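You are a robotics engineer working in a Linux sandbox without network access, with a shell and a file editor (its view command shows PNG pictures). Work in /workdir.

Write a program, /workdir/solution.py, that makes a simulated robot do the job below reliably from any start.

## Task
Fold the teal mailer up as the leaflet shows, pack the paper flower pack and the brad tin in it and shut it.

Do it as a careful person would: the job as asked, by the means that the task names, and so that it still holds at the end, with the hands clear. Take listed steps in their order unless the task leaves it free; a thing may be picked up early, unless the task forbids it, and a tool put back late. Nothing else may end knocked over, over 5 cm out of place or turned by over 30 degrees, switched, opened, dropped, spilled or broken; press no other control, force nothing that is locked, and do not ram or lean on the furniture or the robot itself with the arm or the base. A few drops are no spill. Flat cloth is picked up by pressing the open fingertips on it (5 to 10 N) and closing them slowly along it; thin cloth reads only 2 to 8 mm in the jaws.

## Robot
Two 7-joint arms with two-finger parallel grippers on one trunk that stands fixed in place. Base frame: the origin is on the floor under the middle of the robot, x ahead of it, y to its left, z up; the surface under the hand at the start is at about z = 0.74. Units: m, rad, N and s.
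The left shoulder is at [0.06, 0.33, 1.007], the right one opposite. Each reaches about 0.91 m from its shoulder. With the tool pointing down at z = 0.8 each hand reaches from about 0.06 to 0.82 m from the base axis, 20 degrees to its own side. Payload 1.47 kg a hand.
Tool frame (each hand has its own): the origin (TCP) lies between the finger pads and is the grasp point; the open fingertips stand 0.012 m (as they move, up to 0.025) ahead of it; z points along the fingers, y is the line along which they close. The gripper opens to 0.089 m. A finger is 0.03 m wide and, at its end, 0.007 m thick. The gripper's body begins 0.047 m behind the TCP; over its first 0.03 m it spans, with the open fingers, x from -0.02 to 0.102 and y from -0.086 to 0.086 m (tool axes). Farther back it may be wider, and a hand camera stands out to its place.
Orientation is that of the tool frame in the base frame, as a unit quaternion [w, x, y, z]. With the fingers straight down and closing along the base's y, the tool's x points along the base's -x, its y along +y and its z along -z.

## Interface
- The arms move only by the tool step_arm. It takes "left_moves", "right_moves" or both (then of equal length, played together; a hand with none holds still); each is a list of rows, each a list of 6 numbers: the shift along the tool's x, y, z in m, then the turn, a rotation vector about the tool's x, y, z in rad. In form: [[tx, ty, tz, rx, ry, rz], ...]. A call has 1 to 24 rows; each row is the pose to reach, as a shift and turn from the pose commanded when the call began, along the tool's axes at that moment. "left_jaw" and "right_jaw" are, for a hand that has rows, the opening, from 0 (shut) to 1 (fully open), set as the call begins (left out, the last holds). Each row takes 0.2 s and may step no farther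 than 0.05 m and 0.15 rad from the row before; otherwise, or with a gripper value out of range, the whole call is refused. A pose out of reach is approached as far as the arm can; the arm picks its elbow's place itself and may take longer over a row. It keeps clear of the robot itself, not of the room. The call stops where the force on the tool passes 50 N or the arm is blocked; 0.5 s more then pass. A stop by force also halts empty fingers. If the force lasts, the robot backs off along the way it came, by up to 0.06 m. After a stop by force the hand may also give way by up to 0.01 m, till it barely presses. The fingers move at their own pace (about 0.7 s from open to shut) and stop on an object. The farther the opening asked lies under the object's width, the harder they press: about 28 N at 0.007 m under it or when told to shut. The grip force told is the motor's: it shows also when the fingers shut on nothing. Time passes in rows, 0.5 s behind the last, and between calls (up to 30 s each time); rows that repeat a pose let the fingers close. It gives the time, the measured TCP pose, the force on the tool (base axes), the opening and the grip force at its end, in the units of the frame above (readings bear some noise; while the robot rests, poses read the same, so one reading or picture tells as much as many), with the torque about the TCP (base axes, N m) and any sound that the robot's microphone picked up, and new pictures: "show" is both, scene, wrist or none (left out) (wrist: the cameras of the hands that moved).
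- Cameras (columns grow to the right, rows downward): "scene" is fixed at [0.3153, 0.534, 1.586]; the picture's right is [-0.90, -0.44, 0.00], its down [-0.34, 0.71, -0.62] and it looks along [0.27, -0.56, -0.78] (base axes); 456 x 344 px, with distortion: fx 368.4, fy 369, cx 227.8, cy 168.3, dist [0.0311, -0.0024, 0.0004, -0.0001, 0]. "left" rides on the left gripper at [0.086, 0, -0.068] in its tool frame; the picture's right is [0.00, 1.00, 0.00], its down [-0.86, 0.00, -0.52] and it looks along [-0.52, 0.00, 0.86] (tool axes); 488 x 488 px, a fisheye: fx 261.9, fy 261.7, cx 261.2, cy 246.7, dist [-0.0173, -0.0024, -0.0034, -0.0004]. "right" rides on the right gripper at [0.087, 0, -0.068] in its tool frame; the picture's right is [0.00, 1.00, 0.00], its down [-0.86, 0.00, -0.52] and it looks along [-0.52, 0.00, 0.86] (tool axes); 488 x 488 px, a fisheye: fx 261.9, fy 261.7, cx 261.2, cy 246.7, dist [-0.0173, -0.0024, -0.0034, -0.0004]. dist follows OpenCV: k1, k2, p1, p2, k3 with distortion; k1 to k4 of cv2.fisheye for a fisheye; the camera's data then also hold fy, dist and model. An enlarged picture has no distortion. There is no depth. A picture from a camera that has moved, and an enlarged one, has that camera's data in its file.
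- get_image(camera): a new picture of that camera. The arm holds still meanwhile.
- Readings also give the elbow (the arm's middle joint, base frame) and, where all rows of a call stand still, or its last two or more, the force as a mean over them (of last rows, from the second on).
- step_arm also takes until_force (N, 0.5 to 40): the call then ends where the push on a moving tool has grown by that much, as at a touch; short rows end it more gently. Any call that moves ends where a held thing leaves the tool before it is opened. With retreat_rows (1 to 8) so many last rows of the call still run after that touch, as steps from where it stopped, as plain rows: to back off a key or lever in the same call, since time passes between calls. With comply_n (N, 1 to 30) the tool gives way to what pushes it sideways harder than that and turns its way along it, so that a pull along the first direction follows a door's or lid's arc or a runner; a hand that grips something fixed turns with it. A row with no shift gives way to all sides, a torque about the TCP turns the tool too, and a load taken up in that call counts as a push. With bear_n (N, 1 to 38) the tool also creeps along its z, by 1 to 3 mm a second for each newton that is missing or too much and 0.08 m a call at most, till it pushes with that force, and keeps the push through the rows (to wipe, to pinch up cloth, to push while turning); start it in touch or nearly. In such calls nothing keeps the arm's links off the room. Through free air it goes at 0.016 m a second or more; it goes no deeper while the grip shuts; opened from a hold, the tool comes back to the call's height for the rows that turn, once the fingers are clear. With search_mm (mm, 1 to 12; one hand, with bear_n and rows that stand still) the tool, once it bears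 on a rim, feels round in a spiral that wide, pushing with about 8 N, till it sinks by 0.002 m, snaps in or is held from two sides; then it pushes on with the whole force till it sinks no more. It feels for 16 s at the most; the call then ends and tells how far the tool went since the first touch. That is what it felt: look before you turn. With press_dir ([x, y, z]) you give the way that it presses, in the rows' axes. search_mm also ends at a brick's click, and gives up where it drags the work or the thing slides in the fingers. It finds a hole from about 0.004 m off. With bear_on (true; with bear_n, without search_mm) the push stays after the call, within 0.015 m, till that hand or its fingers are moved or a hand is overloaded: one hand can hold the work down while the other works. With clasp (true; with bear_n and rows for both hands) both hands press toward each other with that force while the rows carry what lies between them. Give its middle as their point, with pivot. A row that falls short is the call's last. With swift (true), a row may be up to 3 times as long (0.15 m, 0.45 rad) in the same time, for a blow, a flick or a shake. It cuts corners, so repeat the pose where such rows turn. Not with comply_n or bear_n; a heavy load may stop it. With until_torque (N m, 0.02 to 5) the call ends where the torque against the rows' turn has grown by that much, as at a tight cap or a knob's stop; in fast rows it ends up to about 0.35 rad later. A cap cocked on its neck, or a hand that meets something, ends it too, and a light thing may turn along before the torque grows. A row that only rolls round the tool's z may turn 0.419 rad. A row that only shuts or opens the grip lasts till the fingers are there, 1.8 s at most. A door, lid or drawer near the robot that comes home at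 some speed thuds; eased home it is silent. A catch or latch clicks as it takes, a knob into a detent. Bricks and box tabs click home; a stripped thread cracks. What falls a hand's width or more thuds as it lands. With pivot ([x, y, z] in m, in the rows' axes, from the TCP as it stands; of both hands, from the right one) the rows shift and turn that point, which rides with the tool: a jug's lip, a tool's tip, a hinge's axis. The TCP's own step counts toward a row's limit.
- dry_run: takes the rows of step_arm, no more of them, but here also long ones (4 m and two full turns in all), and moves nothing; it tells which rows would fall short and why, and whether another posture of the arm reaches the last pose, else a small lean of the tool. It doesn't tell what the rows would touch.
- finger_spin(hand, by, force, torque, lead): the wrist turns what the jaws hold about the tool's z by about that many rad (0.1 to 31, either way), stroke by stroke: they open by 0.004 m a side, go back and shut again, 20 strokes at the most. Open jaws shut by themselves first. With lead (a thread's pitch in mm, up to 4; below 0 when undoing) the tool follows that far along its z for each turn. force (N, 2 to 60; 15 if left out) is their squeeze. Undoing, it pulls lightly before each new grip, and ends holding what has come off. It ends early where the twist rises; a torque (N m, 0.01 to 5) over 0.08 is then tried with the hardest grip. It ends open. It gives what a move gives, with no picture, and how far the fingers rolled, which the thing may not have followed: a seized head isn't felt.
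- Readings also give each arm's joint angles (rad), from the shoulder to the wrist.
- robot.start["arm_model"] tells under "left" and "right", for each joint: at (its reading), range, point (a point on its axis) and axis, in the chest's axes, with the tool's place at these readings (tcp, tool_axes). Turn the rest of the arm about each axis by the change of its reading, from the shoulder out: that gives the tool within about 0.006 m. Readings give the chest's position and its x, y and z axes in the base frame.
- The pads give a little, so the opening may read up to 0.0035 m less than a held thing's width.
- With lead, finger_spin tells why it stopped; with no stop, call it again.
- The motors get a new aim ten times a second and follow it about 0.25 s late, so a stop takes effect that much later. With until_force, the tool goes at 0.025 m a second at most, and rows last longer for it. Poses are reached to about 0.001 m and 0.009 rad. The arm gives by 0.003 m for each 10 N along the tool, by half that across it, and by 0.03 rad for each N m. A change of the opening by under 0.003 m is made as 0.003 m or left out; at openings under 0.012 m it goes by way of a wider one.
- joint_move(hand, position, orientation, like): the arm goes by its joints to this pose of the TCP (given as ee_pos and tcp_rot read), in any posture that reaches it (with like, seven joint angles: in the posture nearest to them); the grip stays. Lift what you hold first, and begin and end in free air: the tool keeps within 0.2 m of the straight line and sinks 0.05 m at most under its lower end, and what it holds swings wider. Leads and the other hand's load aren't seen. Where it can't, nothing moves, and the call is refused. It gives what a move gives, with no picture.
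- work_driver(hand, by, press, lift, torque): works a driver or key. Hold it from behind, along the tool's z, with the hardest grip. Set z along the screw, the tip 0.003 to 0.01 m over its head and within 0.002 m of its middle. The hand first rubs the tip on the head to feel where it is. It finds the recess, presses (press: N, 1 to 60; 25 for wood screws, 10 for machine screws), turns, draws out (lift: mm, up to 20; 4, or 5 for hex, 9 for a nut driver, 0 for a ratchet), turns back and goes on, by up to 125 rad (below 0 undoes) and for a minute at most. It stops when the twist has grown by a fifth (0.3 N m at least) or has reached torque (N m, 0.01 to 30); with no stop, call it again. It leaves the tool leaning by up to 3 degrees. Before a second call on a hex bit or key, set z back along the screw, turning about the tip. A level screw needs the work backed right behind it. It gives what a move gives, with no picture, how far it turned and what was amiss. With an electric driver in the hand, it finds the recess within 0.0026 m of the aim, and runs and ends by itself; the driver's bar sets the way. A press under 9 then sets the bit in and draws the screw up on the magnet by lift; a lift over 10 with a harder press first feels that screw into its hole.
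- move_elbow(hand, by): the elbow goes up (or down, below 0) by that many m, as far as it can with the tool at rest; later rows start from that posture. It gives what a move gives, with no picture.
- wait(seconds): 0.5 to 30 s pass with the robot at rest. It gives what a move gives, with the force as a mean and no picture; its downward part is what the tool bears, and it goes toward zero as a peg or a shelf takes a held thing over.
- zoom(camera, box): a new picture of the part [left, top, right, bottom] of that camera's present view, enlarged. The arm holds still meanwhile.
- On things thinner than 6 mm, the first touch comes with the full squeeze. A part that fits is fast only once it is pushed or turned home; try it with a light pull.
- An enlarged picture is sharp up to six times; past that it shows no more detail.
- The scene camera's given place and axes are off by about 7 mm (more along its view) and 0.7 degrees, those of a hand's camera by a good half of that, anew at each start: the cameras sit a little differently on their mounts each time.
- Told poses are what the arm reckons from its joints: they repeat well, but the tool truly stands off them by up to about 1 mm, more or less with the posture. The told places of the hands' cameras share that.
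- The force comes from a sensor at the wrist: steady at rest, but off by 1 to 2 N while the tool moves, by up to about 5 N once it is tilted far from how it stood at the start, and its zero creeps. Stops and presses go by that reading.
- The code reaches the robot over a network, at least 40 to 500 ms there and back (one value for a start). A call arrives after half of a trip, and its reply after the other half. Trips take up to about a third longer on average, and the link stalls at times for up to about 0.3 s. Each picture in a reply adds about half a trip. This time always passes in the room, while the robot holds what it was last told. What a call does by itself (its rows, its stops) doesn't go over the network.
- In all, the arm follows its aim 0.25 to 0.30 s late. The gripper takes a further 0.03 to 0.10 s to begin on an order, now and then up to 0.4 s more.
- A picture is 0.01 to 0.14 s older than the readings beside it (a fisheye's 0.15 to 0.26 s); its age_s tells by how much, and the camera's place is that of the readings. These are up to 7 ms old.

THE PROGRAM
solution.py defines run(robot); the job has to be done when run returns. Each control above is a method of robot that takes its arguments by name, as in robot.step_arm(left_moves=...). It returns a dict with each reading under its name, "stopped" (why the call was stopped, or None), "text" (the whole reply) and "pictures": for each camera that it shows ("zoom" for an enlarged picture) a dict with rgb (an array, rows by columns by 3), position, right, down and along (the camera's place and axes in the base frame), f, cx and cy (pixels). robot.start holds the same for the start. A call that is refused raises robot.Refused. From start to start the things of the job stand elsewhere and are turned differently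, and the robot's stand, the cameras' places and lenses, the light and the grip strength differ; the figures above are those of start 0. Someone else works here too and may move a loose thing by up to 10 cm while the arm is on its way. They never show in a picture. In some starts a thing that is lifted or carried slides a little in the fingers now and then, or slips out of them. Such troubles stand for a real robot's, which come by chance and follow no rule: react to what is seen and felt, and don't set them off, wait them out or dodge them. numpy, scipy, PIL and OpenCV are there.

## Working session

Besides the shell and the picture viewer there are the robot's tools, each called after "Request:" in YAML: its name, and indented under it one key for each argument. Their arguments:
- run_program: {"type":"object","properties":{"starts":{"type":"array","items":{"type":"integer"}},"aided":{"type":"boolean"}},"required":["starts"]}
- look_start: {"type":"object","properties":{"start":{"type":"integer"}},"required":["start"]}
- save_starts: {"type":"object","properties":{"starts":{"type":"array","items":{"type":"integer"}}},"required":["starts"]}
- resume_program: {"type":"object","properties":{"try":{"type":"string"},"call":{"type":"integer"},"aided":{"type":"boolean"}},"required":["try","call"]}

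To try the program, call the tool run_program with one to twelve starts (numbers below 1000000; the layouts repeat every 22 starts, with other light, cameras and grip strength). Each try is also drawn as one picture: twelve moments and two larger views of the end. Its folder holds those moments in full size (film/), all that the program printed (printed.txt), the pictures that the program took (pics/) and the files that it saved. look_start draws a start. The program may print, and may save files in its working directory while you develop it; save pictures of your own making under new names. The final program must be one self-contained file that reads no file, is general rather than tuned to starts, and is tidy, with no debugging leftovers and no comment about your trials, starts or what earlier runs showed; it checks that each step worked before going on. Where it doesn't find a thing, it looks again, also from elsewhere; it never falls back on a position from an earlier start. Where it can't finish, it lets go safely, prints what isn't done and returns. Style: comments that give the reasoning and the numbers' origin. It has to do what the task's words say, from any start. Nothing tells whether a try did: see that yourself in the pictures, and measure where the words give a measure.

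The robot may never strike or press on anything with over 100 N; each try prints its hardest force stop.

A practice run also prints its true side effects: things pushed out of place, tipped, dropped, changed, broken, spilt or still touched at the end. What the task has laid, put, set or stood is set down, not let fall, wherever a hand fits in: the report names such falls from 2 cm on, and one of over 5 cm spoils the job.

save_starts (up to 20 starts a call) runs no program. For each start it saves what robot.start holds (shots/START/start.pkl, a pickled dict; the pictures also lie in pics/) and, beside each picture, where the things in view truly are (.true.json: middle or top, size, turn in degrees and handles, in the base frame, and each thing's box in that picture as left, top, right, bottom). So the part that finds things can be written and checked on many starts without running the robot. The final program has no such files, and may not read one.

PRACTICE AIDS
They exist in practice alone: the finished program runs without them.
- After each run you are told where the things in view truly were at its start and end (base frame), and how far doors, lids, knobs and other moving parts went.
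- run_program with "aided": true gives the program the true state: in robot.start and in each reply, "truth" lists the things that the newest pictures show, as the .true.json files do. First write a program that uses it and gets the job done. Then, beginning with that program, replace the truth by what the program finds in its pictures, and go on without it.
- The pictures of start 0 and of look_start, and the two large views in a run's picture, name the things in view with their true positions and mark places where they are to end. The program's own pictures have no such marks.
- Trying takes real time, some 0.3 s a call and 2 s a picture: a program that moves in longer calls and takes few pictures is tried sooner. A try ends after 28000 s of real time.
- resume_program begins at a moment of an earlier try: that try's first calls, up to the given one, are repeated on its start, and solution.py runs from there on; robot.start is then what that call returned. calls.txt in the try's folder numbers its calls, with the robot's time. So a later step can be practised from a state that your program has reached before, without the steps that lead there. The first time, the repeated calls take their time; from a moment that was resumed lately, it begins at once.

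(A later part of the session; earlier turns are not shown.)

```bash
cd /workdir && ls && ls w && wc -l w/s*.py
```

```text
__pycache__
pics
runs
shots
solution.py
start0
w
w_backup_060
w_backup_062
a.png
b.png
build.sh
dev.py
e1.py
e10.py
e11.py
e12.py
e13.py
e14.py
e15.py
e16.py
e17.py
e18.py
e19.py
e2.py
e20.py
e21.py
e22.py
e3.py
e4.py
e5.py
e6.py
e7.py
e8.py
e9.py
f_ears.py
f_lid.py
f_press.py
f_shut.py
f_side.py
fake.py
geo.py
items.py
k2.py
k3.py
k4.py
k5.py
kfake.py
kfam.py
kin.py
kjm.py
kplan.py
kwall.py
last.sh
lay.py
lg.sh
lib.py
ll.sh
m_left0.png
m_left1.png
m_right0.png
m_right1.png
m_scene0.png
m_scene1.png
mk.sh
model.py
mont.py
ortho.py
p1.py
p_roll.py
p_top.py
plain_063.py
plan.py
pr.sh
s1_core.py
s2_mailer.py
s3_vision.py
s4_poses.py
s5_task.py
seeds.py
summ.py
t_fit.py
t_flat.py
t_match.py
t_things.py
t_wall.py
t_wall2.py
t_wall3.py
vlib.py
  264 w/s1_core.py
  116 w/s2_mailer.py
  313 w/s3_vision.py
  201 w/s4_poses.py
  688 w/s5_task.py
   18 w/seeds.py
   17 w/summ.py
 1617 total
```

```bash
cd /workdir && cat w/s1_core.py w/s2_mailer.py
```

```text
"""Fold the teal mailer, pack the paper flower pack and the brad tin in it and shut it.

The job follows the leaflet: front and back wall up, ears in, side walls up and over till
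their tabs click, things in, wings and flap in, lid down.  Folded card springs back to about
0.55 of the angle that it was bent by, so every crease is either bent well past its place or
held there by one hand till the other has locked it.

Every step starts from a look with both wrist cameras, to which a hinged model of the mailer
is fitted, and ends with another look that tells whether the step has to be done again.

Lengths are in mm, angles in degrees, forces in N; a pose is a 4 x 4 matrix.
"""
import re

import cv2
import numpy as np
from scipy.spatial.transform import Rotation

HANDS = ("left", "right")
SIDE = {"left": 1, "right": -1}
OTHER = {"left": "right", "right": "left"}


class Miss(Exception):
    """A move or a check went wrong; the step may be begun again."""


class Failure(Exception):
    """A step can't be done."""


# ---------------------------------------------------------------------------------------------
# Geometry
# ---------------------------------------------------------------------------------------------

X, Y, Z = np.eye(3)


def sin(degrees):
    return np.sin(np.radians(degrees))


def cos(degrees):
    return np.cos(np.radians(degrees))


def vec(*values):
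    return np.array(values, float)


def unit(vectors):
    return vectors / np.linalg.norm(vectors, axis=-1, keepdims=True)


def wrap(degrees, period=360):
    return (degrees + period / 2) % period - period / 2


def rigid(axes, origin):
    pose = np.eye(4)
    pose[:3, :3], pose[:3, 3] = axes, origin
    return pose


def shift(x=0.0, y=0.0, z=0.0):
    return rigid(np.eye(3), (x, y, z))


def turn(axis, degrees, about=(0, 0, 0)):
    """The turn about a unit axis through a point."""
    axes = cv2.Rodrigues(np.radians(degrees) * np.asarray(axis, float))[0]
    return rigid(axes, about - axes @ about)


def apply(pose, points):
    return np.asarray(points) @ pose[:3, :3].T + pose[:3, 3]


def difference(start, end):
    """Shift and rotation vector (rad) from one pose to another, along the first one's axes."""
    step = np.linalg.inv(start) @ end
    return step[:3, 3], Rotation.from_matrix(step[:3, :3]).as_rotvec()


def moved(pose, offset, rotvec):
    """The inverse of difference."""
    return pose @ rigid(cv2.Rodrigues(np.asarray(rotvec, float))[0], offset)


def sweep(first, last, most):
    """Evenly spaced values from first to last, no more than `most` apart."""
    return np.linspace(first, last, int(np.ceil(abs(last - first) / most)) + 1)


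# ---------------------------------------------------------------------------------------------
# Arms
# ---------------------------------------------------------------------------------------------

SHOULDER = {hand: vec(60, SIDE[hand] * 330) for hand in HANDS}
WIDE_OPEN = 88.8        # the gap that fully open jaws read
ROW_SHIFT = 45          # a row may take 50 mm ...
ROW_TURN = 0.13         # ... and 0.15 rad
ROWS_PER_CALL = 24

# A joint move swings the tool about, so it is made only here, well beside and above the mailer.
PARKING = {hand: vec(430, SIDE[hand] * 280, 1030) for hand in HANDS}
CROSSING = 910          # the height at which a hand clears all but the upright lid
HOP = 0.5               # rad; a joint move this short needs no detour

# Joint angles at the parking place from which the rows of each kind of work stay inside the
# joint ranges, found with the arm model.  The arms are mirror images, so one set serves both.
POSTURES = {
    "side": [-0.26, -0.19, -0.12, 2.27, 0.85, 1.55, -2.18],
    "down": [0.29, -0.36, -0.13, 2.22, -0.05, 1.28, -1.72],
    "far": [0.17, -0.36, -0.03, 2.22, -0.01, 1.28, 0.2],
    "fork": [0.66, -0.98, -0.48, 2.83, -1.04, 0.64, -0.67],
    "swing": [1.02, -1.03, -1.24, 2.5, 0.25, 0.96, -2.01],
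    "vise": [-0.06, -0.15, -0.12, 2.07, -2.66, -0.96, -2.05],
    "roll": [-0.21, 0.02, -0.12, 2.01, -2.43, -1.19, -0.55],
    "wing": [-0.88, -0.41, 0.63, 2.2, 0.64, 1.49, -2.0],
    "flap": [-0.3, -0.1, -0.14, 2.26, 0.94, 1.67, 0.89],
}


def above(pose):
    return shift(z=max(0, CROSSING - pose[2, 3])) @ pose


class Arms:
    """Moves the tools along paths of poses in the base frame."""

    def __init__(self, robot):
        self.robot = robot
        self.reading = robot.start
        self.aim = {hand: self.tcp(hand) for hand in HANDS}
        self.holding = set()        # the hands that have a checked grip on something
        self.heard = ""

    def tcp(self, hand):
        w, x, y, z = self.reading[hand + "_tcp_rot"]
        return rigid(Rotation.from_quat([x, y, z, w]).as_matrix(),
                     1000 * np.array(self.reading[hand + "_ee_pos"]))

    def gap(self, hand):
        return 1000 * self.reading[hand + "_finger_gap"]

    def resync(self, hand, always=False):
        """Rows count from the pose last commanded, which the robot changes after stops and
        presses.  Where the tool bears no load, the measured pose is that pose, give or take
        the 1 mm and 0.009 rad to which poses are reached."""
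        offset, rotvec = difference(self.aim[hand], self.tcp(hand))
        if always or np.linalg.norm(offset) > 2 or np.linalg.norm(rotvec) > 0.018:
            self.aim[hand] = self.tcp(hand)

    def move(self, paths, step=ROW_SHIFT, jaws=None, dwell=0, **options):
        """Run the hands through their paths in lockstep, at most `step` per row, and rest for
        `dwell` rows.  `jaws` are gaps.  Raises Miss where a call stops or falls short."""
        rows = self._rows(paths, step, dwell)
        for hand, gap in (jaws or {}).items():
            options[hand + "_jaw"] = float(min(1.0, gap / WIDE_OPEN))
            self.holding.discard(hand)
        first = 0
        while first < len(next(iter(rows.values()))):
            for hand, poses in rows.items():
                part = poses[first:first + ROWS_PER_CALL]
                steps = [difference(self.aim[hand], pose) for pose in part]
                options[hand + "_moves"] = [np.r_[s / 1000, r].tolist() for s, r in steps]
                self.aim[hand] = part[-1]
            try:
                self._call(self.robot.step_arm, list(rows), **options)
                first += ROWS_PER_CALL
            except Miss as miss:
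                # The robot also stops when card that only lay between the pads snaps away.
                snap = re.search(r"row (\d+) \((\w+) hand\): the held thing left", str(miss))
                if not snap or snap[2] in self.holding:
                    raise
                first += max(1, int(snap[1]) - 1)

    def _rows(self, paths, step, dwell):
        rows = {hand: [self.aim[hand]] for hand in paths}
        for index in range(max(len(path) for path in paths.values())):
            legs = {hand: difference(rows[hand][-1], path[min(index, len(path) - 1)])
                    for hand, path in paths.items()}
            count = max(max(np.linalg.norm(s) / step, np.linalg.norm(r) / ROW_TURN, 1)
                        for s, r in legs.values())
            count = int(np.ceil(count - 1e-6))
            for hand, (s, r) in legs.items():
                start = rows[hand][-1]
                rows[hand] += [moved(start, s * k / count, r * k / count)
                               for k in range(1, count + 1)]
        return {hand: poses[1:] + poses[-1:] * dwell for hand, poses in rows.items()}

    def _call(self, control, hands, **arguments):
        try:
            self.reading = control(**arguments)
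            lines = self.reading["text"].splitlines()
            self.heard += " ".join(line for line in lines if line.startswith("heard"))
            trouble = self.reading["stopped"] or " ".join(
                line for line in lines if "out of reach" in line)
        except self.robot.Refused as refusal:
            trouble = f"refused: {refusal}"
        if trouble:
            for hand in hands:
                self.resync(hand, always=True)
            raise Miss(trouble)

    def touch(self, hand, pose):
        """Creep toward a pose till the tool meets something."""
        try:
            self.move({hand: [pose]}, step=2, until_force=3)
        except Miss:
            if self.reading["stopped"]:
                return
            raise
        raise Miss(f"the {hand} hand touched nothing")

    def set_jaws(self, jaws, dwell=3):
        self.move({hand: [self.aim[hand]] for hand in jaws}, jaws=jaws, dwell=dwell)

    def park(self, hands):
        """Lift free hands clear of the work and take them aside."""
        for hand in hands:
            self.resync(hand)
        try:
            self.move({hand: [above(self.aim[hand]), rigid(self.aim[hand][:3, :3], PARKING[hand])]
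                       for hand in hands})
        except Miss:
            # Falling short on a joint limit does no harm here, for joint moves make it up.
            if self.reading["stopped"]:
                raise

    def travel(self, goals, posture, jaws):
        """Bring free hands to their goals by way of the parking place and a posture."""
        self.park(goals)
        for hand in goals:
            self._change_posture(hand, np.array(POSTURES[posture]))
        self.move({hand: [above(goal), goal] for hand, goal in goals.items()},
                  jaws=dict.fromkeys(goals, jaws), dwell=1)
        for hand in goals:
            self.resync(hand)

    def _change_posture(self, hand, goal):
        """A long joint move may take any detour, so this one goes straight, in short hops.
        Only where the straight way would dip the tool is the way left to the robot."""
        start = np.array(self.reading[hand + "_joint angles"])
        shares = sweep(0, 1, HOP / max(HOP, np.abs(goal - start)[:6].max()))[1:]
        way = start + shares[:, None] * (goal - start)
        if min(self._tool_at(hand, angles)[2, 3] for angles in way) < CROSSING + 15:
            way = [goal]
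        for angles in way:
            pose = self._tool_at(hand, angles)
            x, y, z, w = Rotation.from_matrix(pose[:3, :3]).as_quat().tolist()
            self.aim[hand] = pose
            self._call(self.robot.joint_move, [hand], hand=hand, like=angles.tolist(),
                       position=(pose[:3, 3] / 1000).tolist(), orientation=[w, x, y, z])
        self.resync(hand)

    def _tool_at(self, hand, angles):
        model = self.robot.start["arm_model"][hand]
        pose = rigid(np.transpose(self.reading["chest axes"]),
                     1000 * np.array(self.reading["chest position"]))
        for angle, at, axis, point in zip(angles, model["at"], model["axis"], model["point"]):
            pose = pose @ turn(unit(vec(*axis)), np.degrees(angle - at), 1000 * vec(*point))
        return pose @ rigid(np.transpose(model["tool_axes"]), 1000 * vec(*model["tcp"]))


# ---------------------------------------------------------------------------------------------
# The mailer
#
# Its frame stands on the table under the middle of its floor: u (x) points toward the lid and
# v (y) to the left.  The outline is measured from enlarged pictures of the flat blank.
# A "shape" is a dict of the frame's place (x, y, z, yaw), the pitch of the floor about the back
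# hinge and the angle by which each panel is folded up from its parent.
# ---------------------------------------------------------------------------------------------

CARD = 2.8                  # thickness; the hinges lie halfway through it
FLOOR_U, FLOOR_V = 53.5, 88.3
WALL = 61                   # height of the walls, from hinge to hinge or edge
WALL_V = 85                 # half the length of the front and back wall
EAR_V = 135                 # outer edge of the flat ears
STRIP_U = 55                # half the width of the strips that make the side walls
TOP = 6.7                   # between outer and inner side wall
LID, LID_V = 104, 77
LID_U = FLOOR_U + WALL      # hinge of the flat lid
FLAP_U = LID_U + LID


class Panel:
    """A rigid piece of card.  `outline` is where it lies in the flat blank, and begins with the
    two ends of its hinge; `folds` numbers the sides that are hinges rather than cut edges."""

    def __init__(self, name, parent, outline, folds):
        self.name, self.parent = name, parent
        corners = np.c_[np.array(outline, float), np.full(len(outline), CARD / 2)]
        sense = np.sign(np.cross(corners, np.roll(corners, -1, 0))[:, 2].sum())
        self.pivot = corners[0]
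        self.axis = sense * unit(corners[1] - corners[0])
        points, tangents, cut, border = [], [], [], []
        for side, (a, b) in enumerate(zip(corners, np.roll(corners, -1, 0))):
            count = int(np.ceil(np.linalg.norm(b - a) / 6))
            points += [a + (b - a) * (k + 0.5) / count for k in range(count)]
            border += [a + (b - a) * k / count for k in range(0, count, 4)]
            tangents += [sense * unit(b - a)] * count
            cut += [side not in folds] * count
        self.points, self.tangents = np.array(points), np.array(tangents)
        self.cut, self.border = np.array(cut), np.array(border)
        self.corner = corners[:, :2].min(0) - 2
        self.raster = np.zeros(np.int32(np.ptp(corners[:, :2], axis=0)[::-1] + 5), np.uint8)
        cv2.fillPoly(self.raster, [np.int32(np.round(corners[:, :2] - self.corner))], 1)

    def covers(self, points):
        """Which of these points of the flat blank's plane lie on the panel."""
        cells = np.clip(np.round(points[:, :2] - self.corner), 0, vec(*self.raster.shape)[::-1] - 1)
        return self.raster[cells[:, 1].astype(int), cells[:, 0].astype(int)] > 0


def build_panels():
    def both_sides(half):
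        """An outline from its left half, which begins at the hinge."""
        return [(half[0][0], -half[0][1])] + half + [(u, -v) for u, v in half[:0:-1]]

    front_edge = -FLOOR_U - WALL
    notch = [(front_edge + 11 * sin(a), 11 * cos(a)) for a in (0, 35, 70)]
    flap_corner = [(249.5 + 25 * sin(a), 48 + 25 * cos(a)) for a in (0, 22, 45, 68, 90)]
    panels = [
        Panel("floor", None, both_sides([(FLOOR_U, FLOOR_V), (-FLOOR_U, FLOOR_V)]), range(4)),
        Panel("front wall", "floor",
              both_sides([(-FLOOR_U, WALL_V), (front_edge, WALL_V)] + notch), (0, 1, 9)),
        Panel("back wall", "floor", both_sides([(FLOOR_U, WALL_V), (LID_U, WALL_V)]), range(4)),
        Panel("lid", "back wall", both_sides([(LID_U, LID_V), (FLAP_U, LID_V)]), range(4)),
        Panel("flap", "lid", both_sides([(FLAP_U, 73)] + flap_corner), (0,)),
    ]
    ear = [(57, WALL_V), (112, WALL_V), (110, 111), (96, EAR_V), (61, EAR_V), (57, EAR_V - 4)]
    wing = [(LID_U + along, LID_V + out) for along, out in
            ((97, 0), (2, 0), (3, 7), (7, 15), (13, 24), (21, 33), (33, 43), (47, 53), (79, 53))]
    outer, inner = FLOOR_V + WALL, FLOOR_V + WALL + TOP

    def band(v0, u0, v1, u1):
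        return [(-u0, v0), (u0, v0), (u1, v1), (-u1, v1)]

    for hand in HANDS:
        for name, parent, outline, folds in (
                ("front ear", "front wall", [(-u, v) for u, v in ear], (0,)),
                ("back ear", "back wall", ear, (0,)),
                ("wing", "lid", wing, (0,)),
                ("outer wall", "floor", band(FLOOR_V, STRIP_U, outer, STRIP_U), (0, 2)),
                ("wall top", f"{hand} outer wall", band(outer, STRIP_U, inner, STRIP_U), (0, 2)),
                ("inner wall", f"{hand} wall top", band(inner, 51, 216, 48), (0,))):
            panels.append(Panel(f"{hand} {name}", parent,
                                [(u, SIDE[hand] * v) for u, v in outline], folds))
    return panels


PANELS = build_panels()
PLACE = ("x", "y", "yaw")
JOINTS = ("pitch",) + tuple(panel.name for panel in PANELS[1:])


def flat_shape(x, y, z, yaw):
    return {"x": x, "y": y, "z": z, "yaw": yaw, **dict.fromkeys(JOINTS, 0.0)}


def frame_of(shape):
    return shift(shape["x"], shape["y"], shape["z"]) @ turn(Z, shape["yaw"])


def panel_poses(shape):
    """For each panel, what takes it from the flat blank to the base frame."""
    poses = {"floor": frame_of(shape) @ turn(Y, shape["pitch"], (FLOOR_U, 0, CARD / 2))}
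    for panel in PANELS[1:]:
        poses[panel.name] = poses[panel.parent] @ turn(panel.axis, shape[panel.name], panel.pivot)
    return poses


def distance_to_blank(shape, points):
    """How far points (x, y) are from the flat blank's outline; zero on the blank."""
    local = apply(np.linalg.inv(frame_of(shape)), np.c_[points, np.zeros(len(points))])[:, :2]
    outline = np.vstack([panel.points[:, :2] for panel in PANELS])
    distance = np.linalg.norm(local[:, None] - outline, axis=2).min(1)
    return np.where(np.any([panel.covers(local) for panel in PANELS], 0), 0, distance)
```

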